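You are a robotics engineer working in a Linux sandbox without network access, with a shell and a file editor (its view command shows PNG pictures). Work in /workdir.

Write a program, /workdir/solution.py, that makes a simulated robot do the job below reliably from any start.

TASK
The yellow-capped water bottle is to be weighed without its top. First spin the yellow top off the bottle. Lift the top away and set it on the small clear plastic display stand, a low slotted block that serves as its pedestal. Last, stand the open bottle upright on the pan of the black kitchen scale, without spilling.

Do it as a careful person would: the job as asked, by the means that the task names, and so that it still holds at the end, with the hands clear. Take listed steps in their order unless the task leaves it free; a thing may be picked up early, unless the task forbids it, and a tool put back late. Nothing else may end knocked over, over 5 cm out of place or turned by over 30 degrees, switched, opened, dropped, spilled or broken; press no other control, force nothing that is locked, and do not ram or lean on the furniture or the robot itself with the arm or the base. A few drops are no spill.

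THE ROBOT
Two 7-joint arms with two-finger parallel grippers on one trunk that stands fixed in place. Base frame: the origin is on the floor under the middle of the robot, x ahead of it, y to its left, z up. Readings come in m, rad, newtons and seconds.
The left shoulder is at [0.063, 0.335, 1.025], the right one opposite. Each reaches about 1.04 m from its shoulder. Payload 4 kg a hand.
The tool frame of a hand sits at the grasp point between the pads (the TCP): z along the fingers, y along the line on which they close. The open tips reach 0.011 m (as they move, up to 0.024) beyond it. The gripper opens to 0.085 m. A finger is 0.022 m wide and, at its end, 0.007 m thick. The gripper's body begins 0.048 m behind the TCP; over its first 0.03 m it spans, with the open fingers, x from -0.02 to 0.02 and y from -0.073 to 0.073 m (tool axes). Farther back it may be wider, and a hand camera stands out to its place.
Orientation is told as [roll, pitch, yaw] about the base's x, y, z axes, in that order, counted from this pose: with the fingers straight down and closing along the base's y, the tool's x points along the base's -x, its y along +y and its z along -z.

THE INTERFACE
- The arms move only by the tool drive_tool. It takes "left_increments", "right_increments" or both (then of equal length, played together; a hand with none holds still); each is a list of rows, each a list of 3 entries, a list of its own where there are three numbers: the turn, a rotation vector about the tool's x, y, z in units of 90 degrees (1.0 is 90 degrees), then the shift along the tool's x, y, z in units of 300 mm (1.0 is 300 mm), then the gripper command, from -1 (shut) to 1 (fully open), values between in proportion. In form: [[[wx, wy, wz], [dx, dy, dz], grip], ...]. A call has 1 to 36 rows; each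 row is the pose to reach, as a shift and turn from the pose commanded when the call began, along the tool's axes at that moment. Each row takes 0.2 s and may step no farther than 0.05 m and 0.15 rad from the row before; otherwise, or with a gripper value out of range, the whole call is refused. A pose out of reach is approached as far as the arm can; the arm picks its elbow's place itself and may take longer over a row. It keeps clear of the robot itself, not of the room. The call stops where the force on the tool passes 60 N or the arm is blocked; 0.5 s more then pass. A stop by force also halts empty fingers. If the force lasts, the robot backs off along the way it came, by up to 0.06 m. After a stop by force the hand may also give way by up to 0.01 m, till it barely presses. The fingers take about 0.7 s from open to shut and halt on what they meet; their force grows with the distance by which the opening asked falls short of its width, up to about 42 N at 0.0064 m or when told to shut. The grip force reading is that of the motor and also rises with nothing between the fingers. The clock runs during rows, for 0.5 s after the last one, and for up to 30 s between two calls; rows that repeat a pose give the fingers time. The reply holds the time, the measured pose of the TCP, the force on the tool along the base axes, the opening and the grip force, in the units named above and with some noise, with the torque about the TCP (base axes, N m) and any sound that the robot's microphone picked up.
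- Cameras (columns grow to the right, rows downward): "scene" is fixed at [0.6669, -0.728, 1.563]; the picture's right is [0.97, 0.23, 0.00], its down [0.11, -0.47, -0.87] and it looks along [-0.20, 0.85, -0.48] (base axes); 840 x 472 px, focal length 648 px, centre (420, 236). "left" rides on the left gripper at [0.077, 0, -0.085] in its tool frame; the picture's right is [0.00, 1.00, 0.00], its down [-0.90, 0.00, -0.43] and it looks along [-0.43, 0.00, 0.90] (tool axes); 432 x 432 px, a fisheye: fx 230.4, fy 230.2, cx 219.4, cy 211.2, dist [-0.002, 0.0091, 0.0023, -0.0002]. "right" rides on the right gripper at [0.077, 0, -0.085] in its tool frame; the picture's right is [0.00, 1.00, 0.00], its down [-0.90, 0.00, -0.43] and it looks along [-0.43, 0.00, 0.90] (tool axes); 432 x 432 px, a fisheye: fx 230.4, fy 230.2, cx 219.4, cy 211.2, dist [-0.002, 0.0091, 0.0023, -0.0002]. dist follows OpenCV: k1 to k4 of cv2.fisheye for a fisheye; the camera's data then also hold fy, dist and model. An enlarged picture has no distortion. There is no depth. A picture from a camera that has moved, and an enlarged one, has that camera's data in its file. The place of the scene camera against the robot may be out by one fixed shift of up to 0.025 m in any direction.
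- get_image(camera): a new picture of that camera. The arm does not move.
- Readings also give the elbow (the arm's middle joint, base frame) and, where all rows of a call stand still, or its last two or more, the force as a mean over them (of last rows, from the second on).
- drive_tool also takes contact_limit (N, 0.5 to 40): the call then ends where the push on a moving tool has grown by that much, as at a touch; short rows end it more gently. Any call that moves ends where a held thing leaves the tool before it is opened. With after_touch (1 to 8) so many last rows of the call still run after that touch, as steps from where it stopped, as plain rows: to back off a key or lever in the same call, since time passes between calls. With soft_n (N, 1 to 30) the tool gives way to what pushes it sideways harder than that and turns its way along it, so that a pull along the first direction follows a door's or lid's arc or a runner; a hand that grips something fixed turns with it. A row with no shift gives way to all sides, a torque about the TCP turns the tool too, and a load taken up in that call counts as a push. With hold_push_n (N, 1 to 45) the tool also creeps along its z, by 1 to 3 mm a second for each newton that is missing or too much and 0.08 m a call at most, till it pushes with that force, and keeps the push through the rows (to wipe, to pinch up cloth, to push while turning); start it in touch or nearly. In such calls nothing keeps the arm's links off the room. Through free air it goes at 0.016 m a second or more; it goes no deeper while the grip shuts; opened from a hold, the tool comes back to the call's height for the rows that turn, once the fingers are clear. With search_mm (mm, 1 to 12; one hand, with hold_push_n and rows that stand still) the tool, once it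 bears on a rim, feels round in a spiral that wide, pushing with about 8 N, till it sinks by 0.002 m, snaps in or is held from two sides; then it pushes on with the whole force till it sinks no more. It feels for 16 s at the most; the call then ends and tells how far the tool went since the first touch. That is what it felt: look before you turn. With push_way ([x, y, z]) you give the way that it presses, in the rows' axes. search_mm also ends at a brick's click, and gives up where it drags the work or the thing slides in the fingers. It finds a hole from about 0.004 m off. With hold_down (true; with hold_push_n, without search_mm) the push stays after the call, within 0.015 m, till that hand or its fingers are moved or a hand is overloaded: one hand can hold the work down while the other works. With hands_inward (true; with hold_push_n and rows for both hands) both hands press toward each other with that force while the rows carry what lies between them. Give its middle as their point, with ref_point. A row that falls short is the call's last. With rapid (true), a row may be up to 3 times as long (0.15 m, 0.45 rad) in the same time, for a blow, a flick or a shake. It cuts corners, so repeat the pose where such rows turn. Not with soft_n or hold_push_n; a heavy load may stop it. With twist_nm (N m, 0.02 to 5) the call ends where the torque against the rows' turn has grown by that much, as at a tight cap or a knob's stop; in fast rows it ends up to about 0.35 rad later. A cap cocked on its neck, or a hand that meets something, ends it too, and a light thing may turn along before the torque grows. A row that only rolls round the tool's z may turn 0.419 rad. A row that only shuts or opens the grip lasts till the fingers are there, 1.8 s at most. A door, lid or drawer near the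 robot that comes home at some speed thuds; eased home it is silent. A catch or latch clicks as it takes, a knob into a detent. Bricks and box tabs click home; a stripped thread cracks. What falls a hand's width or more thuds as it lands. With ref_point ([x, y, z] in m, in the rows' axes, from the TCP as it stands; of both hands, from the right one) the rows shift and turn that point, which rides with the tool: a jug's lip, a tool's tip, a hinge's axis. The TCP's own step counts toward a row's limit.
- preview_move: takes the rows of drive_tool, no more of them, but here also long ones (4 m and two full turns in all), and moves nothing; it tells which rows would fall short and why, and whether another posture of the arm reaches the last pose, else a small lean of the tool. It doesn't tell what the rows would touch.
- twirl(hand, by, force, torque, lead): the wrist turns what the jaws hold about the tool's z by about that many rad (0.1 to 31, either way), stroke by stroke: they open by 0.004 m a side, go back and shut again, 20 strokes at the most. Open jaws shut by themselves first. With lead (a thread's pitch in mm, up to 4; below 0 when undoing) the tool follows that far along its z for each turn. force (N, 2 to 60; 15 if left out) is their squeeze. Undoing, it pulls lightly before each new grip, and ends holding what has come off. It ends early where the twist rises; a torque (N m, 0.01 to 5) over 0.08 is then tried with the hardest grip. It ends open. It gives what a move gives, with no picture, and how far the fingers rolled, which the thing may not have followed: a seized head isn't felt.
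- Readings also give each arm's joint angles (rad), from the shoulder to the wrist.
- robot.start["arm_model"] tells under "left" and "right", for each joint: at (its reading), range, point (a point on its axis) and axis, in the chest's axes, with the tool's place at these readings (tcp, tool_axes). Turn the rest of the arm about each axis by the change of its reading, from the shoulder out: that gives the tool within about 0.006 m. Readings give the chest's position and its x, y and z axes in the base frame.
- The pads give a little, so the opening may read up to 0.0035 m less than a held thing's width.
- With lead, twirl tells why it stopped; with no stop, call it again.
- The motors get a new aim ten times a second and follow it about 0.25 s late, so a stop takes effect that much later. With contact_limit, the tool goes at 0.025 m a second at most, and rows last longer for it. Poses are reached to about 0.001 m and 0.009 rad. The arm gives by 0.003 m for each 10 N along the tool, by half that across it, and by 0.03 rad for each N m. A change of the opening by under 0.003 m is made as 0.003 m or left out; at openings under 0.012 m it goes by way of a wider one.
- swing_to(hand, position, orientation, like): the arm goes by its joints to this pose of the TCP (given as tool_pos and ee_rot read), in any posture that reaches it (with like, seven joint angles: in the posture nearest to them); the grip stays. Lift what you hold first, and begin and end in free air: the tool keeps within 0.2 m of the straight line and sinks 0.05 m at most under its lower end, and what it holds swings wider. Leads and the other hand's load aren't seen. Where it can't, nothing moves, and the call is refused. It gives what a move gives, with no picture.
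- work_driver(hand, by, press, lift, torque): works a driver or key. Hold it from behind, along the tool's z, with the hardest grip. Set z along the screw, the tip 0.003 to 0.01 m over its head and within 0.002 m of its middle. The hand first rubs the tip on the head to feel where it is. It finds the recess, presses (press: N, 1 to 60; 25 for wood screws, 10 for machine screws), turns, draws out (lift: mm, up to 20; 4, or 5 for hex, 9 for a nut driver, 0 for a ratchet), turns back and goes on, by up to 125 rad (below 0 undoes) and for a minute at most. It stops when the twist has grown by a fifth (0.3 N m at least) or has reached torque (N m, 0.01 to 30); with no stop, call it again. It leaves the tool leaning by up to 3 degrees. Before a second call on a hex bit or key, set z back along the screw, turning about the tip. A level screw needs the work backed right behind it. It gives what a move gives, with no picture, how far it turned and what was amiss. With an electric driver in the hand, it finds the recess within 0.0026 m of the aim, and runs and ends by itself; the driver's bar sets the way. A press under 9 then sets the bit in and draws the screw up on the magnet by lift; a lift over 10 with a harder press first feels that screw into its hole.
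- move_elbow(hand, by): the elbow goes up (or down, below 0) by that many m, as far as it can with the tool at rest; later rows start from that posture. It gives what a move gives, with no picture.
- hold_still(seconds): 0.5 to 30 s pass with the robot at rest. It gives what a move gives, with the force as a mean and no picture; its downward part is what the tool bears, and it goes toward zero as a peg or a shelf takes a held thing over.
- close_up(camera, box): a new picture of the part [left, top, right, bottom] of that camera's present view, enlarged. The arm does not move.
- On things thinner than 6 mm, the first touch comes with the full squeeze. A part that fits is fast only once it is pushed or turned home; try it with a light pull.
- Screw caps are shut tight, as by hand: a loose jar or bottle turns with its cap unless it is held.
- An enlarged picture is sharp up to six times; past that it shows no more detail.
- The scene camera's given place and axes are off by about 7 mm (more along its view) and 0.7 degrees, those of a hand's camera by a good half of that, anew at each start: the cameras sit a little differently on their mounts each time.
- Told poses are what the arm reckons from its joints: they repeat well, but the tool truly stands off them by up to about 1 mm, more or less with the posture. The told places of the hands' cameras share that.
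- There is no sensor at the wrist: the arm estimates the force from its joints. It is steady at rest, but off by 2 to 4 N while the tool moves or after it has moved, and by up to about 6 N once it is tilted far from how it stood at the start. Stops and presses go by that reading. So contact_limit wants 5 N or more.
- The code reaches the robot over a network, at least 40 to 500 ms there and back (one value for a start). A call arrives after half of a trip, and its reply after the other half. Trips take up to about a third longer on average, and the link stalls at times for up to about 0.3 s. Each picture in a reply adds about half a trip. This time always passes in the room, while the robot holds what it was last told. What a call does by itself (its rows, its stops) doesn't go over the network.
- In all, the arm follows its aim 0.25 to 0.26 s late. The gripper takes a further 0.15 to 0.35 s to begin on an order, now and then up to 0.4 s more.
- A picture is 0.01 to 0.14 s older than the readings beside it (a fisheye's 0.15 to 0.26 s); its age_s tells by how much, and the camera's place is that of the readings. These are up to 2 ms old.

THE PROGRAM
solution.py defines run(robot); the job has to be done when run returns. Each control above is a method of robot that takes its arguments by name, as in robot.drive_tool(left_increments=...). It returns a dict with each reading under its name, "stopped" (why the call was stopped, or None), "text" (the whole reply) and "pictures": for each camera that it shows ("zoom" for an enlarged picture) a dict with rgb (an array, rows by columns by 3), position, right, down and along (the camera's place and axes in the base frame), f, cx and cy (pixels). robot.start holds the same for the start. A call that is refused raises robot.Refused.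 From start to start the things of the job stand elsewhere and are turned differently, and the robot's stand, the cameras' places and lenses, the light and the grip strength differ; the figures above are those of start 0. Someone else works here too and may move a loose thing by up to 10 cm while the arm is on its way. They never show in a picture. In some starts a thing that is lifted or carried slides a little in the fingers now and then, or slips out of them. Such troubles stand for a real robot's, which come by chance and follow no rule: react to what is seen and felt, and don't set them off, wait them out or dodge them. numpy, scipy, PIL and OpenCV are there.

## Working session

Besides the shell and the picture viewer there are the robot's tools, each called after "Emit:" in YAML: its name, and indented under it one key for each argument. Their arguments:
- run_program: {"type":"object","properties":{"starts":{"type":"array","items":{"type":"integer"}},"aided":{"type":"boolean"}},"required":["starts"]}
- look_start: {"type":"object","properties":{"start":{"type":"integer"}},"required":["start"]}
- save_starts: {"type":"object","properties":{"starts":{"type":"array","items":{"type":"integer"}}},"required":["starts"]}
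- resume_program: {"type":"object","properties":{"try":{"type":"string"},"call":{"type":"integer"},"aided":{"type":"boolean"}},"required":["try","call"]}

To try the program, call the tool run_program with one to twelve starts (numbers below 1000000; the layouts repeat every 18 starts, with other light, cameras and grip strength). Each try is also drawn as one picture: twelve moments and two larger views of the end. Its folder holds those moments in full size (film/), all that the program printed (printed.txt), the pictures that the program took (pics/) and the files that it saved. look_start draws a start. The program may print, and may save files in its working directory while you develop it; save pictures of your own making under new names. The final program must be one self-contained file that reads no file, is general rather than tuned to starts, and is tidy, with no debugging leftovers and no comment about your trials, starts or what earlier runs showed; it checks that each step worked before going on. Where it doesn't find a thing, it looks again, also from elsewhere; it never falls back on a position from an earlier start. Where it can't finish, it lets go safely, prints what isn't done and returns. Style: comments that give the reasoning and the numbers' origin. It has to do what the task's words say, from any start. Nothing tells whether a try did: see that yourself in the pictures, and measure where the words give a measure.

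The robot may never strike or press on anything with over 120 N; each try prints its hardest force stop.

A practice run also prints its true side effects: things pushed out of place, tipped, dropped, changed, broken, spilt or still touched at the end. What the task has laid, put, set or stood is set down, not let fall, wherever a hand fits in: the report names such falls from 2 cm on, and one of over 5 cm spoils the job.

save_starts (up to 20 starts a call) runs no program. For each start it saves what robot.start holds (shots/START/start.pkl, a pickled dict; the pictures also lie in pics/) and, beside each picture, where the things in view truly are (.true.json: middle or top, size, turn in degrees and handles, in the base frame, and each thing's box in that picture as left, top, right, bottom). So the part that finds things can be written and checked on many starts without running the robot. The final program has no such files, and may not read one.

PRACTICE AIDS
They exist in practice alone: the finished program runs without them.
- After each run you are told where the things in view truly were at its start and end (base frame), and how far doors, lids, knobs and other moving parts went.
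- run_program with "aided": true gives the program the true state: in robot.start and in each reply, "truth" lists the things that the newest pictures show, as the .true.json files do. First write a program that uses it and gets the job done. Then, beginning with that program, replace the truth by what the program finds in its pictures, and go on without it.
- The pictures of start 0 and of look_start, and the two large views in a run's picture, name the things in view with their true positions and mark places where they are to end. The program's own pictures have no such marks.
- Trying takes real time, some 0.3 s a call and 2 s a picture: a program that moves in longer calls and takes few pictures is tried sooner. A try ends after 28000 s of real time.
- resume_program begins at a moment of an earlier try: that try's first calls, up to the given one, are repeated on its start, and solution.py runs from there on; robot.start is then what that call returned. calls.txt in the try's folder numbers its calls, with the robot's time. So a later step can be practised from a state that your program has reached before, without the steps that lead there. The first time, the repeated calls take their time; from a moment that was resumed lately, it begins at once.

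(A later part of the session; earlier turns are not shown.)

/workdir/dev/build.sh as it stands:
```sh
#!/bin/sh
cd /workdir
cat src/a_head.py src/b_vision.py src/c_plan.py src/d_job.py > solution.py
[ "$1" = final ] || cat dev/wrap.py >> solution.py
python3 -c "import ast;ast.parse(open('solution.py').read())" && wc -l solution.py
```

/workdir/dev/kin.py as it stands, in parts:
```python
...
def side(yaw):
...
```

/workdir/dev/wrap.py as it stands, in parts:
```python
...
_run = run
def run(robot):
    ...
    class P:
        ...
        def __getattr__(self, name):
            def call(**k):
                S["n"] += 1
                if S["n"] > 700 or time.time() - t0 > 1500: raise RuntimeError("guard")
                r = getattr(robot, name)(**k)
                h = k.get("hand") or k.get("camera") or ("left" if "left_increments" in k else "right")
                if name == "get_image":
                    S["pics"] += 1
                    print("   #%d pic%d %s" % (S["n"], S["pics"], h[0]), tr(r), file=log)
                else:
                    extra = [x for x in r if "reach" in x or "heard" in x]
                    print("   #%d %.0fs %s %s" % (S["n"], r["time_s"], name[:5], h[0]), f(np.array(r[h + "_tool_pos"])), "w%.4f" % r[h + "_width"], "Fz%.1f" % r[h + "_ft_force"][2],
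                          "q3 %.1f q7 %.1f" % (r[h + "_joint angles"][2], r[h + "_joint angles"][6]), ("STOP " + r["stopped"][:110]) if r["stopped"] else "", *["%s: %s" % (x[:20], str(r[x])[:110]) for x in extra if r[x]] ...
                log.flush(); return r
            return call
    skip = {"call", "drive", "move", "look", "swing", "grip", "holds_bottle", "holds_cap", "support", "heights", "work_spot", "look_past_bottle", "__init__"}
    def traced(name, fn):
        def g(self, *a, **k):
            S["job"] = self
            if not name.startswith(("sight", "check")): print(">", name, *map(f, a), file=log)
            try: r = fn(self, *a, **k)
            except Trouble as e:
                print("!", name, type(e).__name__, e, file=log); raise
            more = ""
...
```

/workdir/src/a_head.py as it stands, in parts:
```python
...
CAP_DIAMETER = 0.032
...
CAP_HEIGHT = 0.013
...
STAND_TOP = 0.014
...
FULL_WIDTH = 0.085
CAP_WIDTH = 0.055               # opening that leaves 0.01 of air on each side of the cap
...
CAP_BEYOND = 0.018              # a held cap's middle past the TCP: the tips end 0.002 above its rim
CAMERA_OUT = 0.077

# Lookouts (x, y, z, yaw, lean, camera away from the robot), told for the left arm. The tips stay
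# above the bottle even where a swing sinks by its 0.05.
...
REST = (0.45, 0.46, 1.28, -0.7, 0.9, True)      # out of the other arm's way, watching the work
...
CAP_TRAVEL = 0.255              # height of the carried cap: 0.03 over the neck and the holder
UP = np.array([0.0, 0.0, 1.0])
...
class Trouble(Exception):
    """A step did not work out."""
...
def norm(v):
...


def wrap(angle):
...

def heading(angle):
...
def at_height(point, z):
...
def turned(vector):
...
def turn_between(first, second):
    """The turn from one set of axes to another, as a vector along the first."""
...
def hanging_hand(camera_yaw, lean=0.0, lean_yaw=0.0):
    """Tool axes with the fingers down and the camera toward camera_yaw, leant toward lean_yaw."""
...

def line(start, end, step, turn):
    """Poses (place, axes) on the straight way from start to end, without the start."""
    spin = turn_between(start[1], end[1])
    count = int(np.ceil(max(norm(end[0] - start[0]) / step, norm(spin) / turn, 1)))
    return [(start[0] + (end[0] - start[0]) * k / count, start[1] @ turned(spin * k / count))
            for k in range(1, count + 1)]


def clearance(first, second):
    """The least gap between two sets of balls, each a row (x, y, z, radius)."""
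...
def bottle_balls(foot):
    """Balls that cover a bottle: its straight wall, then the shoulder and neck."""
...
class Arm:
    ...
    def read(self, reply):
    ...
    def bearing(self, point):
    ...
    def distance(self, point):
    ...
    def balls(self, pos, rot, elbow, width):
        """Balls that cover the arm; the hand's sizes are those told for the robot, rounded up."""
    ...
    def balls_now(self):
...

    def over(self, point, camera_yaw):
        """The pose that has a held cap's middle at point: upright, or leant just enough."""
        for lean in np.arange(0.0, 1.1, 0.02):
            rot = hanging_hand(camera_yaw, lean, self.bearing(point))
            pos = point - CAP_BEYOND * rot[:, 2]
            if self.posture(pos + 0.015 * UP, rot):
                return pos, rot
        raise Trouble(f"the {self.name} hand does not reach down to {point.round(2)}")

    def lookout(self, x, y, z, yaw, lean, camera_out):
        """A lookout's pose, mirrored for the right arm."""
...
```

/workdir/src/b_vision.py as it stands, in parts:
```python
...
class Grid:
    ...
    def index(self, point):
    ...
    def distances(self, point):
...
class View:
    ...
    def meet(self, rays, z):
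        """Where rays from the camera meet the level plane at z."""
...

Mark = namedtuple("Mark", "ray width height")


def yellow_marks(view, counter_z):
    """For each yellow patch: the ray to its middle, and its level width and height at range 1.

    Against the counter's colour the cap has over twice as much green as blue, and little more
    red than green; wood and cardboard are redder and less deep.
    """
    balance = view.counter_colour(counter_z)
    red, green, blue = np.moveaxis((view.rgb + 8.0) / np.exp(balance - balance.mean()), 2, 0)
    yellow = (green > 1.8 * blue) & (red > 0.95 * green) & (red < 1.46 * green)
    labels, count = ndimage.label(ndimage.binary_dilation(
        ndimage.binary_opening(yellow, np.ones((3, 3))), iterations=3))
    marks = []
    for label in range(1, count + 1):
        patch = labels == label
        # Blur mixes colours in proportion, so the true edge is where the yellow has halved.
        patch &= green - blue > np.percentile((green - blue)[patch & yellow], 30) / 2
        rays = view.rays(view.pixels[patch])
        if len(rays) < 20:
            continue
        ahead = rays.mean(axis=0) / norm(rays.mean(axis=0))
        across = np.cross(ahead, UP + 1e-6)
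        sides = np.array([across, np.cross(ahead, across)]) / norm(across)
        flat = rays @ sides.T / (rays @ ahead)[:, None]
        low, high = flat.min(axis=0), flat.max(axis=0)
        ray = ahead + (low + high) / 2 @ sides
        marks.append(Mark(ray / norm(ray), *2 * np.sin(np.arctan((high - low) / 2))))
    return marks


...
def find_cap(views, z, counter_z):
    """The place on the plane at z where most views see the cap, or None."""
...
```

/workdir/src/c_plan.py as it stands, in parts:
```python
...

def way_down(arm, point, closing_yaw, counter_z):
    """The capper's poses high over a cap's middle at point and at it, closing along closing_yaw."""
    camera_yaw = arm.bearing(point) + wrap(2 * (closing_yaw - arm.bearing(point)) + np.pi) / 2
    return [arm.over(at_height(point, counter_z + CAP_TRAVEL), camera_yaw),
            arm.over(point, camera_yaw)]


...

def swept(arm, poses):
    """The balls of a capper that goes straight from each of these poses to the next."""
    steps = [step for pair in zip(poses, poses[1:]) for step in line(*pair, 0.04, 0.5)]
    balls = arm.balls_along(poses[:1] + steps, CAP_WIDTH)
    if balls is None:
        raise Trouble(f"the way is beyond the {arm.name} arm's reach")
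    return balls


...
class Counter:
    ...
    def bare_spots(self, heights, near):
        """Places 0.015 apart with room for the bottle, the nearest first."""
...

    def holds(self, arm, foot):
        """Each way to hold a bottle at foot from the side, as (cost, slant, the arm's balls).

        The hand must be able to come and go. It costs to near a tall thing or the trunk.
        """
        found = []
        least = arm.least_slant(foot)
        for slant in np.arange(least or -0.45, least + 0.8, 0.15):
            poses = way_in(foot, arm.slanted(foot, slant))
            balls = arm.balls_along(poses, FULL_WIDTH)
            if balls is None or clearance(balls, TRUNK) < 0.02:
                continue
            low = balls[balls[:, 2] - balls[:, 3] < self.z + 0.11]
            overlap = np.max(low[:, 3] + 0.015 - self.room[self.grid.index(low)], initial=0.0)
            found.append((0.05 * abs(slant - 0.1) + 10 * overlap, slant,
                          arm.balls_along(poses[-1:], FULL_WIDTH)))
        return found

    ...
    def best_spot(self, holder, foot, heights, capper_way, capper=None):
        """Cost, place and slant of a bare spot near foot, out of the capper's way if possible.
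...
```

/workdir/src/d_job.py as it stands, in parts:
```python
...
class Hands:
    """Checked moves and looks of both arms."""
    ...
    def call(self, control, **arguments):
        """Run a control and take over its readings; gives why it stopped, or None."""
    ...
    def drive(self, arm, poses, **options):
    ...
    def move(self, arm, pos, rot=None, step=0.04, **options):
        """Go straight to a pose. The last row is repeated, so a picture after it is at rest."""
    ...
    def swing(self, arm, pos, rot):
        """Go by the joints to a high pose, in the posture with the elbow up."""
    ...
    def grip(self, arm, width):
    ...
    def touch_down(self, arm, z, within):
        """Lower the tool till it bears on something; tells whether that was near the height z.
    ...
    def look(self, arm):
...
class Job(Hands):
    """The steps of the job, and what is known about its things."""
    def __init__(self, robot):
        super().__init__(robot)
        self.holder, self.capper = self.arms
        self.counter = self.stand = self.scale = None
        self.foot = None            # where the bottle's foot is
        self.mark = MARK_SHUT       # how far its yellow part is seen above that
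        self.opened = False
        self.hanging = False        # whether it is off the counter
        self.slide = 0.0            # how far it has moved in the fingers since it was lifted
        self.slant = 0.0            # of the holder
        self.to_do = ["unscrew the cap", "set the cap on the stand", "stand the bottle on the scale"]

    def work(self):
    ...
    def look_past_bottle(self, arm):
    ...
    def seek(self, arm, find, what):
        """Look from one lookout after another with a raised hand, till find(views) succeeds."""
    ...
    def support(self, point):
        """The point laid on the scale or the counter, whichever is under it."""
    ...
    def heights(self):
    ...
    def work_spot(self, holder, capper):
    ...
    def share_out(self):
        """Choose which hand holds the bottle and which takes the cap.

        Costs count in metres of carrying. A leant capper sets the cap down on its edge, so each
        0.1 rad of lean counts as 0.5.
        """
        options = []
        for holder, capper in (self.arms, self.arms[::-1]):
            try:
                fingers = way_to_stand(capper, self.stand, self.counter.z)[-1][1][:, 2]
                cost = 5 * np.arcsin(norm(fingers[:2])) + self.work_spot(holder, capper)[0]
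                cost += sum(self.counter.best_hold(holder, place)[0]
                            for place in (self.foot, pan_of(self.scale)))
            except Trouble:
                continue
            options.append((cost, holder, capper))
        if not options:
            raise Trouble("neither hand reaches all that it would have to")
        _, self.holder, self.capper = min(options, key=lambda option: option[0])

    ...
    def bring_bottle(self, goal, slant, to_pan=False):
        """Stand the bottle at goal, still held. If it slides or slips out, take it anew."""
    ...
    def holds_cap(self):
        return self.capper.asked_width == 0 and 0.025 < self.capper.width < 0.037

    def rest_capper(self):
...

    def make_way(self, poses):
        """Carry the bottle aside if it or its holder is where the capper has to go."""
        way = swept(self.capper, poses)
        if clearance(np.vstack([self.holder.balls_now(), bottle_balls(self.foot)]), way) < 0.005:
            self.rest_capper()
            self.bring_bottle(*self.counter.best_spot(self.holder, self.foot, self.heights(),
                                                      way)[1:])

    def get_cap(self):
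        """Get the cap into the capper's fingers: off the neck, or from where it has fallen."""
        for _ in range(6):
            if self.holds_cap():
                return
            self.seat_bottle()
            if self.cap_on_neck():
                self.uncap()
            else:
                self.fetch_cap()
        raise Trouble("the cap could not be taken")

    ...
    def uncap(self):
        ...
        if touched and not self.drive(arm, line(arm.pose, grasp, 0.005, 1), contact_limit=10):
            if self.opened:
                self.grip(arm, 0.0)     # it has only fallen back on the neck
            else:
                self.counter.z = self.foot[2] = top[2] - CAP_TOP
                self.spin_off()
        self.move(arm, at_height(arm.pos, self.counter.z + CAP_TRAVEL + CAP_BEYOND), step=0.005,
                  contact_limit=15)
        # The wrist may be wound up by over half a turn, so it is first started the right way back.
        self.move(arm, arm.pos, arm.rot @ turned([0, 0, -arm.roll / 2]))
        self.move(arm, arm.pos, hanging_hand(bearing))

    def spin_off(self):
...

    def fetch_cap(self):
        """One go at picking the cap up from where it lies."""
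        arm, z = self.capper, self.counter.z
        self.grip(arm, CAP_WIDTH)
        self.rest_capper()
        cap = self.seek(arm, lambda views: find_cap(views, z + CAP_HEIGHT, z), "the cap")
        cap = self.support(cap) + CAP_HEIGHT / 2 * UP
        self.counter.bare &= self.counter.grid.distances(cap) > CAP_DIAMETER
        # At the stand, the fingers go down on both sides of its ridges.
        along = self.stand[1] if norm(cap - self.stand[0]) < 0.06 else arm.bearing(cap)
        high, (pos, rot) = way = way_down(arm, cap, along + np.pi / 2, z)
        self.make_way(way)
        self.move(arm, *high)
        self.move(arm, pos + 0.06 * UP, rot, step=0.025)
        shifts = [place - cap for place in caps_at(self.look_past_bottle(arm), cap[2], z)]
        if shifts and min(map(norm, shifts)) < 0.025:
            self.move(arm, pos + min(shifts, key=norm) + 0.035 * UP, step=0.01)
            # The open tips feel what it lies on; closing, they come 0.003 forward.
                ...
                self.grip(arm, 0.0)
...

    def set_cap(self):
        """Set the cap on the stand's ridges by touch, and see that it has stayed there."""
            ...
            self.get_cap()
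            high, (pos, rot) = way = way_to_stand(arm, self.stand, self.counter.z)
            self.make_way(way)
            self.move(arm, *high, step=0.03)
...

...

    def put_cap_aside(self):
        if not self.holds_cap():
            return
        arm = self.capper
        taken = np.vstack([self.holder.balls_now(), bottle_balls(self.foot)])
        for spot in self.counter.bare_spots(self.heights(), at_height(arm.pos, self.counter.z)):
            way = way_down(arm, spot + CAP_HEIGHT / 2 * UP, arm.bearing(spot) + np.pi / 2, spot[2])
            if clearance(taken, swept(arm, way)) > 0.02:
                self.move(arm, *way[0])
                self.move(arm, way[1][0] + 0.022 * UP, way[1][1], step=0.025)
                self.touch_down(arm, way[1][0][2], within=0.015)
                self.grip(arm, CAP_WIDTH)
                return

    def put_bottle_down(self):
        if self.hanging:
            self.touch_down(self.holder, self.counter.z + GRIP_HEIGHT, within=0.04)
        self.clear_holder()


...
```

```bash
cd /workdir; sed -n '/> spin_off/,/> weigh/p' runs/009_start33/log.txt | grep -v 'sight_mark' | cut -c1-215 | sed 's/the force on the tool.*pose//' | head -70; grep -A14 '> weigh' runs/009_start42/log.txt | cut -c1-150
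```

```text
> spin_off
   #63 159s twirl r [.5440 -.2234 1.1463] w0.0313 Fz-1.4 q3 -0.7 q7 2.8 STOP it has come off its thread and is still held C .543 -.223 1.129 t1
   #64 161s drive r [.5441 -.2240 1.1839] w0.0313 Fz-0.8 q3 -0.7 q7 2.9  C .543 -.224 1.166 t1
   #65 165s drive r [.5437 -.2234 1.1847] w0.0313 Fz0.3 q3 -0.4 q7 1.5  C .544 -.222 1.167
   #66 168s drive r [.5438 -.2232 1.1836] w0.0313 Fz-1.9 q3 -0.1 q7 -0.0  C .544 -.223 1.166 t1
> set_cap
> get_cap
> make_way (([.6750 -.0850 1.1824] R) ([.6808 -.0826 .9491] R))
   #67 172s drive r [.6759 -.0856 1.1830] w0.0313 Fz0.3 q3 -0.3 q7 1.2  C .682 -.082 1.166 t21
   #68 pic25 r C .682 -.083 1.166 t21
> stand_has_moved view
< stand_has_moved False stand ([.6808 -.0826 .9257] 1.6679)
   #69 175s drive r [.6798 -.0824 .9939] w0.0000 Fz-0.3 q3 -0.3 q7 1.2 STOP stopped in row 9 (right hand): the held thing left the tool; the commanded pose is now the measured one C .626 -.243 .916
   #70 177s drive r [.6803 -.0825 .9701] w0.0000 Fz0.3 q3 -0.3 q7 1.2  
   #71 178s drive r [.6815 -.0832 .9696] w0.0000 Fz-0.1 q3 -0.3 q7 1.2  
   #72 180s drive r [.6739 -.0839 1.1824] w0.0000 Fz-0.4 q3 -0.3 q7 1.2  
> get_cap
> seat_bottle
> cap_on_neck
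   #73 pic26 l 
< cap_on_neck False 
> fetch_cap
   #74 183s drive r [.6739 -.0839 1.1826] w0.0551 Fz-0.3 q3 -0.3 q7 1.2  
> rest_capper
   #75 186s drive r [.4507 -.4603 1.2797] w0.0551 Fz-0.4 q3 0.0 q7 1.6  
> seek r fn the cap
   #76 190s swing r [.4001 -.3002 1.2600] w0.0551 Fz-0.3 q3 0.0 q7 0.4  
   #77 pic27 r 
   #78 193s swing r [.5601 -.0996 1.2296] w0.0551 Fz0.3 q3 -0.0 q7 -0.2  
   #79 pic28 r 
< seek [.6249 -.2436 .9236] 
> make_way (([.6228 -.2440 1.1835] R) ([.6249 -.2436 .9351] R))
> rest_capper
   #80 197s drive r [.4488 -.4608 1.2800] w0.0551 Fz-0.3 q3 0.8 q7 1.6  B .544 -.223 1.017
> bring_bottle [.4950 -.1900 .9106] 0.1500
> carry [.4950 -.1900 .9106] 0.1500
> seat_bottle
   #81 pic29 l 
   #82 200s drive l [.5408 -.2198 1.0284] w0.0577 Fz-4.2 q3 -0.0 q7 0.0  B .543 -.223 1.028
   #83 pic30 l 
   #84 202s drive l [.4934 -.1856 1.0294] w0.0577 Fz-5.8 q3 -0.0 q7 -0.0  B .496 -.189 1.029
   #85 pic31 l B .495 -.189 1.029
< carry None slide 0.0009
> set_down
> touch_down l 1.0169
   #86 205s drive l [.4933 -.1855 1.0171] w0.0577 Fz-4.2 q3 -0.1 q7 -0.0 STOP stopped in row 6 (left hand):  now li B .495 -.189 1.017
< touch_down True 
   #87 208s drive r [.6231 -.2439 1.1835] w0.0551 Fz1.1 q3 0.5 q7 0.1  
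   #88 210s drive r [.6255 -.2436 .9953] w0.0551 Fz0.7 q3 0.5 q7 0.2  
   #89 pic32 r 
   #90 212s drive r [.6237 -.2453 .9703] w0.0551 Fz0.0 q3 0.5 q7 0.2  
> touch_down r 0.9351
   #91 215s drive r [.6243 -.2445 .9392] w0.0551 Fz1.6 q3 0.5 q7 0.2 STOP stopped in row 11 (right hand):  now  
< touch_down True 
   #92 216s drive r [.6238 -.2451 .9435] w0.0551 Fz-0.5 q3 0.5 q7 0.2  
   #93 218s drive r [.6240 -.2452 .9438] w0.0316 Fz0.1 q3 0.5 q7 0.2  C .626 -.244 .917
   #94 220s drive r [.6237 -.2456 .9739] w0.0316 Fz-0.8 q3 0.5 q7 0.2  C .626 -.245 .947
   #95 222s drive r [.6225 -.2440 1.1830] w0.0316 Fz0.3 q3 0.5 q7 0.1  C .628 -.243 1.156 t7
> make_way (([.6750 -.0850 1.1824] R) ([.6808 -.0826 .9491] R))
   #96 226s drive r [.6754 -.0846 1.1828] w0.0316 Fz-0.1 q3 0.2 q7 1.3  C .684 -.079 1.157 t21
   #97 pic33 r 
> stand_has_moved view
< stand_has_moved False stand ([.6808 -.0826 .9257] 1.6679)
   #98 230s drive r [.6803 -.0834 .9708] w0.0316 Fz-0.1 q3 0.3 q7 1.4  C .680 -.081 .943
> touch_down r 0.9491 0.0120
   #99 232s drive r [.6807 -.0835 .9578] w0.0316 Fz0.4 q3 0.2 q7 1.4 STOP stopped in row 6 (right hand):  now l C .681 -.081 .931
< touch_down True 
   #100 233s drive r [.6809 -.0837 .9577] w0.0557 Fz-0.3 q3 0.2 q7 1.4  C .681 -.082 .930
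   #101 235s drive r [.6808 -.0827 .9691] w0.0557 Fz-1.1 q3 0.2 q7 1.4  
   #102 237s drive r [.6755 -.0845 1.1830] w0.0557 Fz0.4 q3 0.2 q7 1.3  
> weigh
> scale_has_moved
   #90 pic30 l 
   #91 pic31 r 
> seek l fn the scale
   #92 237s swing l [.4001 .2998 1.2595] w0.0552 Fz0.0 q3 0.0 q7 0.4  B .478 .018 1.017
   #93 pic32 l B .478 .019 1.017
   #94 240s swing l [.5601 .1003 1.2296] w0.0552 Fz1.1 q3 -0.0 q7 -0.2  B .478 .018 1.017
   #95 pic33 l B .478 .019 1.017
< seek ([.8767 .1303 .9283] -0.0038) 
   #96 248s swing l [.4495 .4602 1.2804] w0.0552 Fz-0.3 q3 0.0 q7 1.6  
< scale_has_moved False  pan [.8932 .1285 .9292] z 0.9103 foot [.4777 .0184 .9103]
> bring_bottle [.8932 .1285 .9292] 0.1500
> carry [.8932 .1285 .9292] 0.1500
> seat_bottle
```

View /workdir/runs/009_start33/film.png

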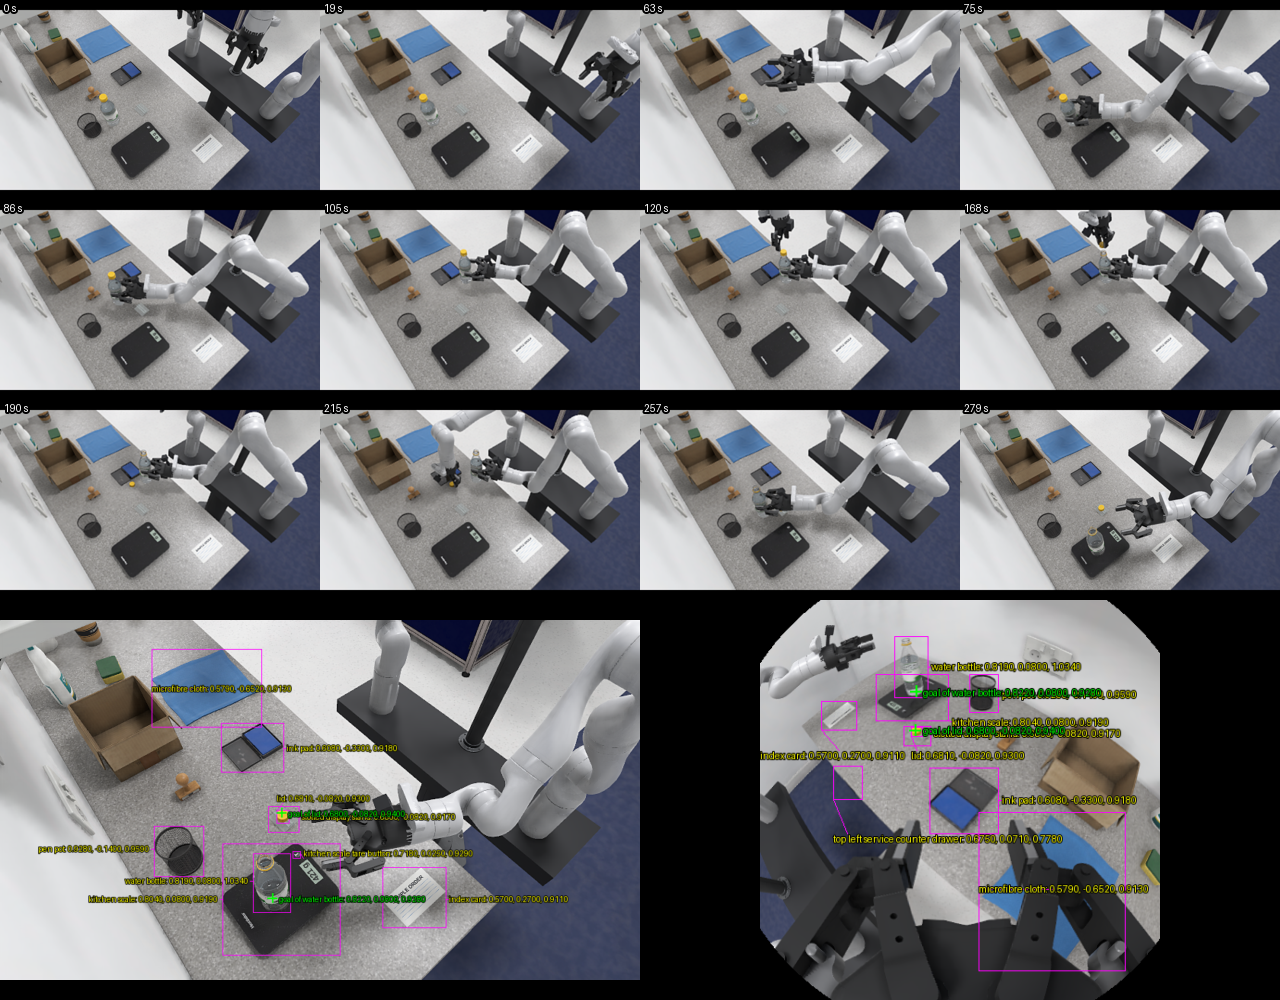

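```bash
cd /workdir; grep -n -B1 -A2 'stand_has_moved view' runs/009_start31/log.txt | cut -c1-150; cp solution.py dev/sol_009.py
cat > dev/drop.py <<'E'

def run(robot):
    import json
    H = Hands(robot); arm = H.arms[1]; arm.asked_width = 0.0; T = {}
    log = open("log.txt", "w"); rng = np.random.default_rng(5)
    def tr():
        r = robot.get_image(camera="scene")
        t = [x for x in r["truth"] if x["name"] == "lid"]
        if not t:
            r = robot.get_image(camera="right"); t = [x for x in r["truth"] if x["name"] == "lid"]
        return t[0] if t else None
    stand = np.array([0.594, -0.016, 0.924])
    H.grip(H.arms[0], FULL_WIDTH); H.move(H.arms[0], H.arms[0].pos - 0.08 * H.arms[0].rot[:, 2], step=0.02); H.move(H.arms[0], H.arms[0].pos + 0.2 * UP)
    H.swing(H.arms[0], *H.arms[0].lookout(*REST))
    for k in range(14):
        h = [0.24, 0.1, 0.18, 0.06][k % 4]
        off = rng.normal(0, 0.006, 3) * [1, 1, 0] if k % 3 else np.array([-0.03, 0.07, 0])
        rot = hanging_hand(arm.bearing(stand), rng.uniform(0.05, 0.3), arm.bearing(stand))
        H.move(arm, stand + off + (h + CAP_BEYOND) * UP, rot)
        H.grip(arm, CAP_WIDTH); H.call("hold_still", seconds=2)
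        H.move(arm, at_height(arm.pos, 1.2))
        t = tr(); print(k, h, t and {a: b for a, b in t.items() if a not in ("name", "size")}, file=log, flush=True)
        if not t: break
        c = np.array(t["centre"])
        if c[2] < 0.9: break
        try:
            high, (pos, rot) = way_down(arm, c, arm.bearing(c) + np.pi / 2, 0.91)
            H.move(arm, *high); H.move(arm, pos + 0.06 * UP, rot); H.look(arm); H.move(arm, pos + 0.02 * UP); H.touch_down(arm, pos[2], 0.015); H.move(arm, arm.pos + 0.004 * UP); H.grip(arm, 0.0); H.move(arm, *high)
        except Trouble as e:
            print(e, file=log); break
        print("   width", arm.width, file=log)
        if arm.width < 0.005: break
E
cat src/a_head.py src/b_vision.py src/c_plan.py src/d_job.py dev/drop.py > solution.py; sed -i 's/t0 > 1500/t0 > 3000/' dev/wrap.py
```

```text
99-   #60 pic23 r C .596 -.016 1.166 t14
100:> stand_has_moved view
101-< stand_has_moved False stand ([.5951 -.0161 .9250] 3.0423)
102-   #61 152s drive r [.5944 -.0159 .9709] w0.0312 Fz-0.1 q3 -0.1 q7 -0.7  C .594 -.016 .954
```

Emit:
resume_program:
  try: "009_start31"
  call: 60
  aided: true

```text
start 31: the program crashed; ended at 187 s after 22 calls; force stops 0; side effects: bottle/cap was dropped, not set down; picture: runs/010_start31/film.png
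truly, at the start (base frame, m): water bottle middle [0.575, -0.103, 1.016], turned 124.0 degrees; lid middle [0.575, -0.103, 1.12], turned 124.0 degrees; slotted display stand middle [0.594, -0.016, 0.917], turned 174.0 degrees; kitchen scale pan top [0.896, 0.139, 0.928], turned -90.0 degrees; index card middle [0.57, 0.27, 0.911], turned 180.0 degrees; ink pad middle [0.608, -0.33, 0.918], turned -90.0 degrees
truly, at the end (base frame, m): water bottle middle [0.464, -0.323, 1.016], turned 132.0 degrees; lid middle [0.557, -0.26, 0.926], turned 93.0 degrees; slotted display stand middle [0.594, -0.016, 0.917], turned 174.0 degrees; kitchen scale pan top [0.896, 0.139, 0.928], turned -90.0 degrees; kitchen scale tare button middle [0.792, 0.084, 0.929], slid to -0.0 (shut 0.0, open 0.002); index card middle [0.57, 0.27, 0.911], turned 180.0 degrees; ink pad middle [0.608, -0.33, 0.918], turned -90.0 degrees; top left service counter drawer middle [0.675, 0.071, 0.778], slid to 0.0 (shut 0.0, open 0.475); kitchen scale middle [0.878, 0.139, 0.919], turned -90.0 degrees; pen pot middle [0.928, -0.14, 0.959], turned -90.0 degrees; rubber stamp middle [0.9, -0.251, 0.949], turned 180.0 degrees
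truly, parts that move: kitchen scale tare button slides from 0 (shut) to 2 (open) mm: -0 at the start, -0 to -0 on the way, -0 at the end; top left service counter drawer slides from 0 (shut) to 475 (open) mm: 0 at the start, 0 to 0 on the way, 0 at the end; second left service counter drawer slides from 0 (shut) to 475 (open) mm: 0 at the start, 0 to 0 on the way, 0 at the end
Traceback (most recent call last):
  File "solution.py", line 1354, in run
    H.move(arm, at_height(arm.pos, 1.2))
    ~~~~~~^^^^^^^^^^^^^^^^^^^^^^^^^^^^^^
  File "solution.py", line 787, in move
    raise Trouble(f"the {arm.name} hand did not get to {pos.round(2)}: {stopped}")
<run_path>.Trouble: the right hand did not get to [ 0.59 -0.02  1.2 ]: None
```

```bash
cd /workdir; python3 - <<'E'
def sub(f,a,b):
    s=open(f).read(); assert s.count(a)==1,(f,a,s.count(a)); open(f,'w').write(s.replace(a,b))
def between(f,a,b,new):
    s=open(f).read(); i=s.index(a); j=s.index(b,i); open(f,'w').write(s[:i]+new+s[j:])
A,B,C,D=['src/'+x for x in('a_head.py','b_vision.py','c_plan.py','d_job.py')]
sub(A,'''    def over(self, point, camera_yaw):
        """The pose that has a held cap's middle at point: upright, or leant just enough."""
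        for lean in np.arange(0.0, 1.1, 0.02):
''','''    def over(self, point, camera_yaw, least_lean=0.0):
        """The pose that has a held cap's middle at point, leant no more than it takes to reach."""
        for lean in np.arange(least_lean, 1.15, 0.02):
''')
sub(A,'''def line(start, end, step, turn):''','''def lean_of(rot):
    return float(np.arccos(np.clip(-rot[2, 2], -1, 1)))


def line(start, end, step, turn):''')
sub(A,'''CAMERA_OUT = 0.077
''','''CAMERA_OUT = 0.077
SLIGHT_LEAN = 0.15              # a cap set down at this tilt has its high edge only 0.005 up
''')
sub(B,'''Mark = namedtuple("Mark", "ray width height")
''','''# A yellow patch: the ray to its middle, its level width and its height at range 1, the direction
# in which it is narrowest, and its spread that way against the other.
Mark = namedtuple("Mark", "ray width height narrow_way roundness")
''')
sub(B,'''    """For each yellow patch: the ray to its middle, and its level width and height at range 1.
''','''    """The yellow patches in a view.
''')
sub(B,'''        marks.append(Mark(ray / norm(ray), *2 * np.sin(np.arctan((high - low) / 2))))
''','''        _, spreads, ways = np.linalg.svd(flat - flat.mean(axis=0), full_matrices=False)
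        marks.append(Mark(ray / norm(ray), *2 * np.sin(np.arctan((high - low) / 2)),
                          ways[1] @ sides, spreads[1] / spreads[0]))
''')
between(C,'def way_down','def swept','''def way_down(arm, point, closing_yaw, counter_z, least_lean=0.0):
    """The capper's poses high over a cap's middle at point and at it, closing along closing_yaw."""
    camera_yaw = arm.bearing(point) + wrap(2 * (closing_yaw - arm.bearing(point)) + np.pi) / 2
    return [arm.over(each, camera_yaw, least_lean)
            for each in (at_height(point, counter_z + CAP_TRAVEL), point)]


def way_to_stand(arm, stand, counter_z, cap_lean=0.0):
    """The fingers close across the ridges: that centres the cap the way it could tip off.

    A cap that was picked up with a leant hand comes down level only with that same lean.
    """
    seat = at_height(stand[0], counter_z + STAND_TOP + CAP_HEIGHT / 2)
    if cap_lean > SLIGHT_LEAN:
        return way_down(arm, seat, arm.bearing(seat) + np.pi / 2, counter_z, cap_lean)
    return way_down(arm, seat, stand[1] + np.pi / 2, counter_z)


''')
sub(C,'''    def holds(self, arm, foot):''','''    def overlap(self, balls):
        """How far these balls come within 0.015 of a tall thing, which counts as 0.11 high."""
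        low = balls[balls[:, 2] - balls[:, 3] < self.z + 0.11]
        return np.max(low[:, 3] + 0.015 - self.room[self.grid.index(low)], initial=0.0)

    def bare_share(self, point, yaw, offsets):
        """The share of bare counter in a strip as wide as a finger, at these offsets along yaw."""
        places = [point + along * heading(yaw) + across * heading(yaw + np.pi / 2)
                  for along in offsets for across in (-0.011, 0.0, 0.011)]
        return self.bare[self.grid.index(places)].mean()

    def way_to_cap(self, arm, cap):
        """The way down to a lying cap on which the hand and its open tips have the most room."""
        across = arm.bearing(cap) + np.pi / 2
        way = way_down(arm, cap, across, self.z)
        if lean_of(way[1][1]) > SLIGHT_LEAN:
            return way          # closing any other way, one tip would end higher than the other
        options = []
        for turn in np.linspace(-1.5, 1.5, 13):
            way = way_down(arm, cap, across + turn, self.z)
            cost = 0.05 * abs(turn) + 20 * self.overlap(swept(arm, way))
            cost -= self.bare_share(cap, across + turn, (-0.04, -0.03, 0.03, 0.04))
            options.append((cost, way))
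        return min(options, key=lambda option: option[0])[1]

    def holds(self, arm, foot):''')
sub(C,'''            low = balls[balls[:, 2] - balls[:, 3] < self.z + 0.11]
            overlap = np.max(low[:, 3] + 0.015 - self.room[self.grid.index(low)], initial=0.0)
            found.append((0.05 * abs(slant - 0.1) + 10 * overlap, slant,
''','''            found.append((0.05 * abs(slant - 0.1) + 10 * self.overlap(balls), slant,
''')
sub(D,'''        self.slant = 0.0            # of the holder
''','''        self.slant = 0.0            # of the holder
        self.cap_lean = 0.0         # of the capper when it took the cap
''')
sub(D,'''                fingers = way_to_stand(capper, self.stand, self.counter.z)[-1][1][:, 2]
                cost = 5 * np.arcsin(norm(fingers[:2])) + self.work_spot(holder, capper)[0]
''','''                lean = lean_of(way_to_stand(capper, self.stand, self.counter.z)[1][1])
                cost = 5 * lean + self.work_spot(holder, capper)[0]
''')
sub(D,'''and 0.025 < self.capper.width < 0.037
''','''and self.capper.width > 0.008
''')
between(D,'    def make_way','    def get_cap','''    def make_way(self, poses):
        """Carry the bottle aside if it or its holder is where the capper has to go."""
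        way = swept(self.capper, poses)
        if clearance(self.holder_balls(), way) < 0.005:
            self.rest_capper()
            self.bring_bottle(*self.counter.best_spot(self.holder, self.foot, self.heights(),
                                                      way)[1:])
        if clearance(self.holder_balls(), way) < -0.01:     # the balls are about that generous
            raise Trouble("the bottle could not be taken out of the other hand's way")

    def holder_balls(self):
        return np.vstack([self.holder.balls_now(), bottle_balls(self.foot)])

''')
sub(D,'''        # The wrist may be wound up by over half a turn, so it is first started the right way back.
        self.move(arm, arm.pos, arm.rot @ turned([0, 0, -arm.roll / 2]))
        self.move(arm, arm.pos, hanging_hand(bearing))
''','''        # The wrist may be wound up by over half a turn: the next move must not go the short way.
        self.drive(arm, line(arm.pose, (arm.pos, arm.rot @ turned([0, 0, -0.9 * arm.roll])), 1, 0.3))
        self.cap_lean = 0.0
''')
between(D,'    def fetch_cap','    def set_cap','''    def sight_cap(self):
        """Find the loose cap; gives its middle and its patch as seen from straight above."""
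        arm, z = self.capper, self.counter.z
        self.rest_capper()
        cap = self.seek(arm, lambda views: find_cap(views, z + CAP_HEIGHT, z), "the cap")
        self.counter.bare &= self.counter.grid.distances(cap) > 0.02
        bearing = arm.bearing(cap)
        above = arm.over(at_height(cap - CAMERA_OUT * heading(bearing), z + CAP_TRAVEL), bearing)
        self.make_way([above])
        self.move(arm, *above)
        view = self.look_past_bottle(arm)
        for mark in yellow_marks(view, z):
            place = view.meet(mark.ray, cap[2])
            if norm(place - cap) < 0.04:
                return self.support(place) + CAP_HEIGHT / 2 * UP, mark
        return self.support(cap) + CAP_HEIGHT / 2 * UP, None

    def fetch_cap(self):
        """One go at picking the cap up from where it lies, or at tipping it flat first."""
        arm = self.capper
        self.grip(arm, CAP_WIDTH)
        cap, mark = self.sight_cap()
        # From above, a cap on its edge is 0.4 as wide as long.
        on_edge = mark is not None and mark.roundness < 0.7
        if on_edge:
            axis = np.arctan2(mark.narrow_way[1], mark.narrow_way[0])
            way = way_down(arm, cap, axis, self.counter.z)
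        else:
            way = self.counter.way_to_cap(arm, cap)
        high, (pos, rot) = way
        self.make_way(way)
        self.move(arm, *high)
        self.move(arm, pos + 0.12 * UP, rot, step=0.025)
        # The open tips feel what it lies on.
        if self.touch_down(arm, pos[2], within=0.02):
            if on_edge:
                self.tip_cap(cap, axis)
            else:
                self.move(arm, arm.pos + 0.005 * UP)        # closing, they come 0.003 forward
                self.grip(arm, 0.0)
                self.cap_lean = lean_of(rot)
                if abs(arm.width - CAP_DIAMETER) > 0.005:
                    self.grip(arm, CAP_WIDTH)
        self.move(arm, pos + 0.12 * UP, step=0.015)
        self.move(arm, *high, step=0.03)

    def tip_cap(self, cap, axis):
        """With the cap on its edge between the fingers, push its upper half to the freer side."""
        arm = self.capper
        yaw = max(axis, axis + np.pi, key=lambda each: self.counter.bare_share(
            cap, each, (0.025, 0.035, 0.045)))
        self.move(arm, arm.pos + 0.02 * UP, step=0.01)
        # The pad has 0.021 to go to the cap, which tips once its top has moved by about 0.013.
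        self.drive(arm, line(arm.pose, (arm.pos + 0.045 * heading(yaw), arm.rot), 0.005, 1),
                   contact_limit=8)

''')
sub(D,'''            high, (pos, rot) = way = way_to_stand(arm, self.stand, self.counter.z)
''','''            high, (pos, rot) = way = way_to_stand(arm, self.stand, self.counter.z, self.cap_lean)
''')
between(D,'    def put_cap_aside','    def put_bottle_down','''    def put_cap_aside(self):
        if not self.holds_cap():
            return
        arm, z = self.capper, self.counter.z
        spots = self.counter.bare_spots(self.heights(), at_height(arm.pos, z))
        for spot in (spot for spot in spots if 0.35 < arm.distance(spot) < 0.6):
            high, (pos, rot) = way = way_down(arm, spot + CAP_HEIGHT / 2 * UP,
                                              arm.bearing(spot) + np.pi / 2, z, self.cap_lean)
            if clearance(self.holder_balls(), swept(arm, way)) > 0.02:
                self.rest_capper()
                self.move(arm, *high)
                self.move(arm, pos + 0.03 * UP, rot, step=0.025)
                self.touch_down(arm, pos[2], within=0.015)
                self.grip(arm, CAP_WIDTH)
                return

''')
E
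cat > dev/drop.py <<'E'

def run(robot, _run=run):
    # drop the cap again and again above the stand, and let the job's own code fetch it
    rng = np.random.default_rng(int(robot.start["pictures"]["left"]["rgb"].sum()) % 1000)
    set_cap = Job.set_cap
    def dropping(self):
        arm = self.capper
        for k in range(4):
            self.get_cap()
            high, (pos, rot) = way = way_to_stand(arm, self.stand, self.counter.z, self.cap_lean)
            self.make_way(way); self.move(arm, *high)
            h = rng.uniform(0.15, 1)
            self.move(arm, pos + h * (high[0] - pos) + rng.normal(0, 0.004, 3), rot @ turned(turn_between(rot, high[1]) * h + [0, rng.normal(0, 0.1), 0]) if lean_of(high[1]) < 0.05 else high[1])
            self.drop(h)
            self.move(arm, *high)
        set_cap(self)
    def drop(self, h):
        self.grip(self.capper, CAP_WIDTH); self.call("hold_still", seconds=1)
        self.robot.get_image(camera="scene")
    Job.set_cap = dropping; Job.drop = drop
    _run(robot)
E
dev/build.sh; cat dev/drop.py >> solution.py; sed -i 's/if isinstance(v, Mark): return .*/if isinstance(v, Mark): return "asp%.2f rnd%.2f" % (v.height \/ v.width, v.roundness)/; s/"look_past_bottle", /"look_past_bottle", "holder_balls", /; s/h = k.get("hand") or k.get("camera") or/h = k.get("hand") or k.get("camera") or/' dev/wrap.py; dev/build.sh; cat dev/drop.py >> solution.py
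```

```text
1481 solution.py
1481 solution.py
```

Emit:
run_program:
  starts: [36,37,41,43,44,47]
  aided: true

```text
start 36: the program ran to its end; ended at 164 s after 66 calls; force stops 0; side effects: none; picture: runs/011_start36/film.png
truly, at the start (base frame, m): water bottle middle [0.423, -0.115, 1.016], turned 149.0 degrees; lid middle [0.423, -0.115, 1.12], turned 149.0 degrees; slotted display stand middle [0.525, 0.177, 0.917], turned 140.0 degrees; kitchen scale pan top [0.846, 0.105, 0.928], turned -90.0 degrees; ink pad middle [0.558, -0.23, 0.918], turned -90.0 degrees; index card middle [0.52, 0.37, 0.911], turned 180.0 degrees
truly, at the end (base frame, m): water bottle middle [0.423, -0.115, 1.016], turned 149.0 degrees; lid middle [0.57, 0.256, 0.916], turned 36.0 degrees; slotted display stand middle [0.525, 0.177, 0.917], turned 140.0 degrees; kitchen scale pan top [0.846, 0.105, 0.928], turned -90.0 degrees; ink pad middle [0.558, -0.23, 0.918], turned -90.0 degrees; microfibre cloth middle [0.529, -0.552, 0.913], its own corners [[0.4, -0.411, 0.913], [0.387, -0.671, 0.913], [0.65, -0.687, 0.913], [0.663, -0.427, 0.913]], 100% lying open; kitchen scale tare button middle [0.742, 0.05, 0.929], slid to -0.0 (shut 0.0, open 0.002)
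truly, parts that move: kitchen scale tare button slides from 0 (shut) to 2 (open) mm: -0 at the start, -0 to -0 on the way, -0 at the end; socket switch turns from -7 (shut) to 7 (open) degrees: -7 at the start, -7 to -7 on the way, -7 at the end; second socket switch turns from -7 (shut) to 7 (open) degrees: 7 at the start, 7 to 7 on the way, 7 at the end
Stopped because the right hand did not get to [0.57 0.25 1.05]: None. Not done: set the cap on the stand; stand the bottle on the scale.

start 37: the program ran to its end; ended at 579 s after 265 calls; force stops 0; side effects: bottle/cap was dropped, not set down; picture: runs/011_start37/film.png
truly, at the start (base frame, m): water bottle middle [0.711, -0.136, 1.016], turned 6.0 degrees; lid middle [0.711, -0.136, 1.12], turned 6.0 degrees; slotted display stand middle [0.441, 0.057, 0.917], turned 178.0 degrees; kitchen scale pan top [0.759, 0.13, 0.928], turned -90.0 degrees; ink pad middle [0.558, -0.28, 0.918], turned -90.0 degrees; index card middle [0.52, 0.32, 0.911], turned 180.0 degrees; kitchen scale tare button middle [0.655, 0.075, 0.929], slid to -0.0 (shut 0.0, open 0.002)
truly, at the end (base frame, m): water bottle middle [0.405, -0.28, 1.016], turned -15.0 degrees; lid middle [0.439, 0.065, 0.93], turned -154.0 degrees; slotted display stand middle [0.438, 0.064, 0.917], turned 158.0 degrees; kitchen scale pan top [0.759, 0.13, 0.928], turned -90.0 degrees; ink pad middle [0.558, -0.28, 0.918], turned -90.0 degrees; microfibre cloth middle [0.529, -0.602, 0.913], its own corners [[0.4, -0.461, 0.913], [0.387, -0.721, 0.913], [0.65, -0.737, 0.913], [0.663, -0.477, 0.913]], 100% lying open
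truly, parts that move: kitchen scale tare button slides from 0 (shut) to 2 (open) mm: -0 at the start, -0 to -0 on the way, -0 at the end; socket switch turns from -7 (shut) to 7 (open) degrees: -7 at the start, -7 to -7 on the way, -7 at the end; second socket switch turns from -7 (shut) to 7 (open) degrees: 7 at the start, 7 to 7 on the way, 7 at the end
Stopped because the cap could not be set on the stand. Not done: set the cap on the stand; stand the bottle on the scale.

start 41: the program ran to its end; ended at 171 s after 74 calls; force stops 0; side effects: bottle/cap on the floor; bottle/cap was dropped, not set down; picture: runs/011_start41/film.png
truly, at the start (base frame, m): water bottle middle [0.754, -0.129, 1.016], turned -106.0 degrees; lid middle [0.754, -0.129, 1.12], turned -106.0 degrees; slotted display stand middle [0.705, 0.0, 0.917], turned -19.0 degrees; kitchen scale pan top [0.846, 0.159, 0.928], turned -90.0 degrees; index card middle [0.52, 0.27, 0.911], turned 180.0 degrees; ink pad middle [0.558, -0.33, 0.918], turned -90.0 degrees
truly, at the end (base frame, m): water bottle middle [0.556, -0.175, 1.016], turned -124.0 degrees; slotted display stand middle [0.705, 0.0, 0.917], turned -19.0 degrees; kitchen scale pan top [0.846, 0.159, 0.928], turned -90.0 degrees; ink pad middle [0.558, -0.33, 0.918], turned -90.0 degrees; kitchen scale tare button middle [0.742, 0.104, 0.929], slid to -0.0 (shut 0.0, open 0.002); microfibre cloth middle [0.529, -0.652, 0.913], its own corners [[0.4, -0.511, 0.913], [0.387, -0.771, 0.913], [0.65, -0.787, 0.913], [0.663, -0.527, 0.913]], 100% lying open; top left service counter drawer middle [0.625, 0.071, 0.778], slid to 0.0 (shut 0.0, open 0.475); index card middle [0.52, 0.27, 0.911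], turned 180.0 degrees; pen pot middle [0.878, -0.14, 0.959], turned -90.0 degrees; rubber stamp middle [0.85, -0.231, 0.949], turned 180.0 degrees
truly, parts that move: kitchen scale tare button slides from 0 (shut) to 2 (open) mm: -0 at the start, -0 to -0 on the way, -0 at the end; socket switch turns from -7 (shut) to 7 (open) degrees: -7 at the start, -7 to -7 on the way, -7 at the end; second socket switch turns from -7 (shut) to 7 (open) degrees: 7 at the start, 7 to 7 on the way, 7 at the end; top left service counter drawer slides from 0 (shut) to 475 (open) mm: 0 at the start, 0 to 0 on the way, 0 at the end; second left service counter drawer slides from 0 (shut) to 475 (open) mm: 0 at the start, 0 to 0 on the way, 0 at the end
Stopped because the cap is nowhere to be seen. Not done: set the cap on the stand; stand the bottle on the scale.

start 43: the program ran to its end; ended at 182 s after 78 calls; force stops 0; side effects: bottle/cap on the floor; bottle/cap was dropped, not set down; picture: runs/011_start43/film.png
truly, at the start (base frame, m): water bottle middle [0.707, -0.131, 1.016], turned 53.0 degrees; lid middle [0.707, -0.131, 1.12], turned 53.0 degrees; slotted display stand middle [0.518, -0.045, 0.917], turned 140.0 degrees; kitchen scale pan top [0.896, 0.216, 0.928], turned -90.0 degrees; ink pad middle [0.608, -0.28, 0.918], turned -90.0 degrees; index card middle [0.57, 0.32, 0.911], turned 180.0 degrees
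truly, at the end (base frame, m): water bottle middle [0.451, -0.25, 1.016], turned 48.0 degrees; slotted display stand middle [0.518, -0.045, 0.917], turned 140.0 degrees; kitchen scale pan top [0.896, 0.216, 0.928], turned -90.0 degrees; ink pad middle [0.608, -0.28, 0.918], turned -90.0 degrees; microfibre cloth middle [0.579, -0.602, 0.913], its own corners [[0.45, -0.461, 0.913], [0.437, -0.721, 0.913], [0.7, -0.737, 0.913], [0.713, -0.477, 0.913]], 100% lying open
truly, parts that move: kitchen scale tare button slides from 0 (shut) to 2 (open) mm: -0 at the start, -0 to -0 on the way, -0 at the end; socket switch turns from -7 (shut) to 7 (open) degrees: -7 at the start, -7 to -7 on the way, -7 at the end; second socket switch turns from -7 (shut) to 7 (open) degrees: 7 at the start, 7 to 7 on the way, 7 at the end
Stopped because the cap is nowhere to be seen. Not done: set the cap on the stand; stand the bottle on the scale.

start 44: the program ran to its end; ended at 180 s after 78 calls; force stops 0; side effects: bottle/cap was dropped, not set down; picture: runs/011_start44/film.png
truly, at the start (base frame, m): water bottle middle [0.76, -0.072, 1.016], turned 47.0 degrees; lid middle [0.76, -0.072, 1.12], turned 47.0 degrees; slotted display stand middle [0.637, 0.034, 0.917], turned -2.0 degrees; kitchen scale pan top [0.852, 0.13, 0.928], turned -90.0 degrees; ink pad middle [0.608, -0.28, 0.918], turned -90.0 degrees; index card middle [0.57, 0.32, 0.911], turned 180.0 degrees
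truly, at the end (base frame, m): water bottle middle [0.554, -0.158, 1.016], turned 41.0 degrees; lid middle [0.861, -0.1, 0.916], turned -171.0 degrees; slotted display stand middle [0.637, 0.034, 0.917], turned -2.0 degrees; kitchen scale pan top [0.852, 0.13, 0.928], turned -90.0 degrees; ink pad middle [0.608, -0.28, 0.918], turned -90.0 degrees; kitchen scale tare button middle [0.748, 0.075, 0.929], slid to -0.0 (shut 0.0, open 0.002); microfibre cloth middle [0.579, -0.602, 0.913], its own corners [[0.45, -0.461, 0.913], [0.437, -0.721, 0.913], [0.7, -0.737, 0.913], [0.713, -0.477, 0.913]], 100% lying open
truly, parts that move: kitchen scale tare button slides from 0 (shut) to 2 (open) mm: -0 at the start, -0 to -0 on the way, -0 at the end; socket switch turns from -7 (shut) to 7 (open) degrees: -7 at the start, -7 to -7 on the way, -7 at the end; second socket switch turns from -7 (shut) to 7 (open) degrees: 7 at the start, 7 to 7 on the way, 7 at the end
Stopped because the right hand did not get to [ 0.85 -0.1   1.05]: None. Not done: set the cap on the stand; stand the bottle on the scale.

start 47: the program ran to its end; ended at 397 s after 194 calls; force stops 0; side effects: bottle/cap was dropped, not set down; picture: runs/011_start47/film.png
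truly, at the start (base frame, m): water bottle middle [0.456, -0.096, 1.016], turned 120.0 degrees; lid middle [0.456, -0.096, 1.12], turned 120.0 degrees; slotted display stand middle [0.453, 0.064, 0.917], turned -69.0 degrees; kitchen scale pan top [0.846, -0.024, 0.928], turned -90.0 degrees; index card middle [0.52, 0.22, 0.911], turned 180.0 degrees
truly, at the end (base frame, m): water bottle middle [0.841, -0.021, 1.034], turned 161.0 degrees; lid middle [0.455, 0.064, 0.93], turned -92.0 degrees; slotted display stand middle [0.455, 0.066, 0.917], turned -63.0 degrees; kitchen scale pan top [0.846, -0.024, 0.928], turned -90.0 degrees; kitchen scale middle [0.828, -0.024, 0.919], turned -90.0 degrees; pen pot middle [0.878, -0.19, 0.959], turned -90.0 degrees; ink pad middle [0.558, -0.38, 0.918], turned -90.0 degrees; index card middle [0.52, 0.22, 0.911], turned 180.0 degrees; top left service counter drawer middle [0.625, 0.021, 0.778], slid to 0.0 (shut 0.0, open 0.475); socket switch middle [0.983, -0.316, 1.147], turned to -7.0 degrees (shut -7.0, open 7.0); second socket switch middle [0.983, -0.345, 1.147], turned to 7.0 degrees (shut -7.0, open 7.0); microfibre cloth middle [0.529, -0.702, 0.913], its own corners [[0.4, -0.561, 0.913], [0.387, -0.821, 0.913], [0.65, -0.837, 0.913], [0.663, -0.577, 0.913]], 100% lying open
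truly, parts that move: kitchen scale tare button slides from 0 (shut) to 2 (open) mm: -0 at the start, -0 to -0 on the way, -0 at the end; top left service counter drawer slides from 0 (shut) to 475 (open) mm: 0 at the start, 0 to 0 on the way, 0 at the end; socket switch turns from -7 (shut) to 7 (open) degrees: -7 at the start, -7 to -7 on the way, -7 at the end; second socket switch turns from -7 (shut) to 7 (open) degrees: 7 at the start, 7 to 7 on the way, 7 at the end
```

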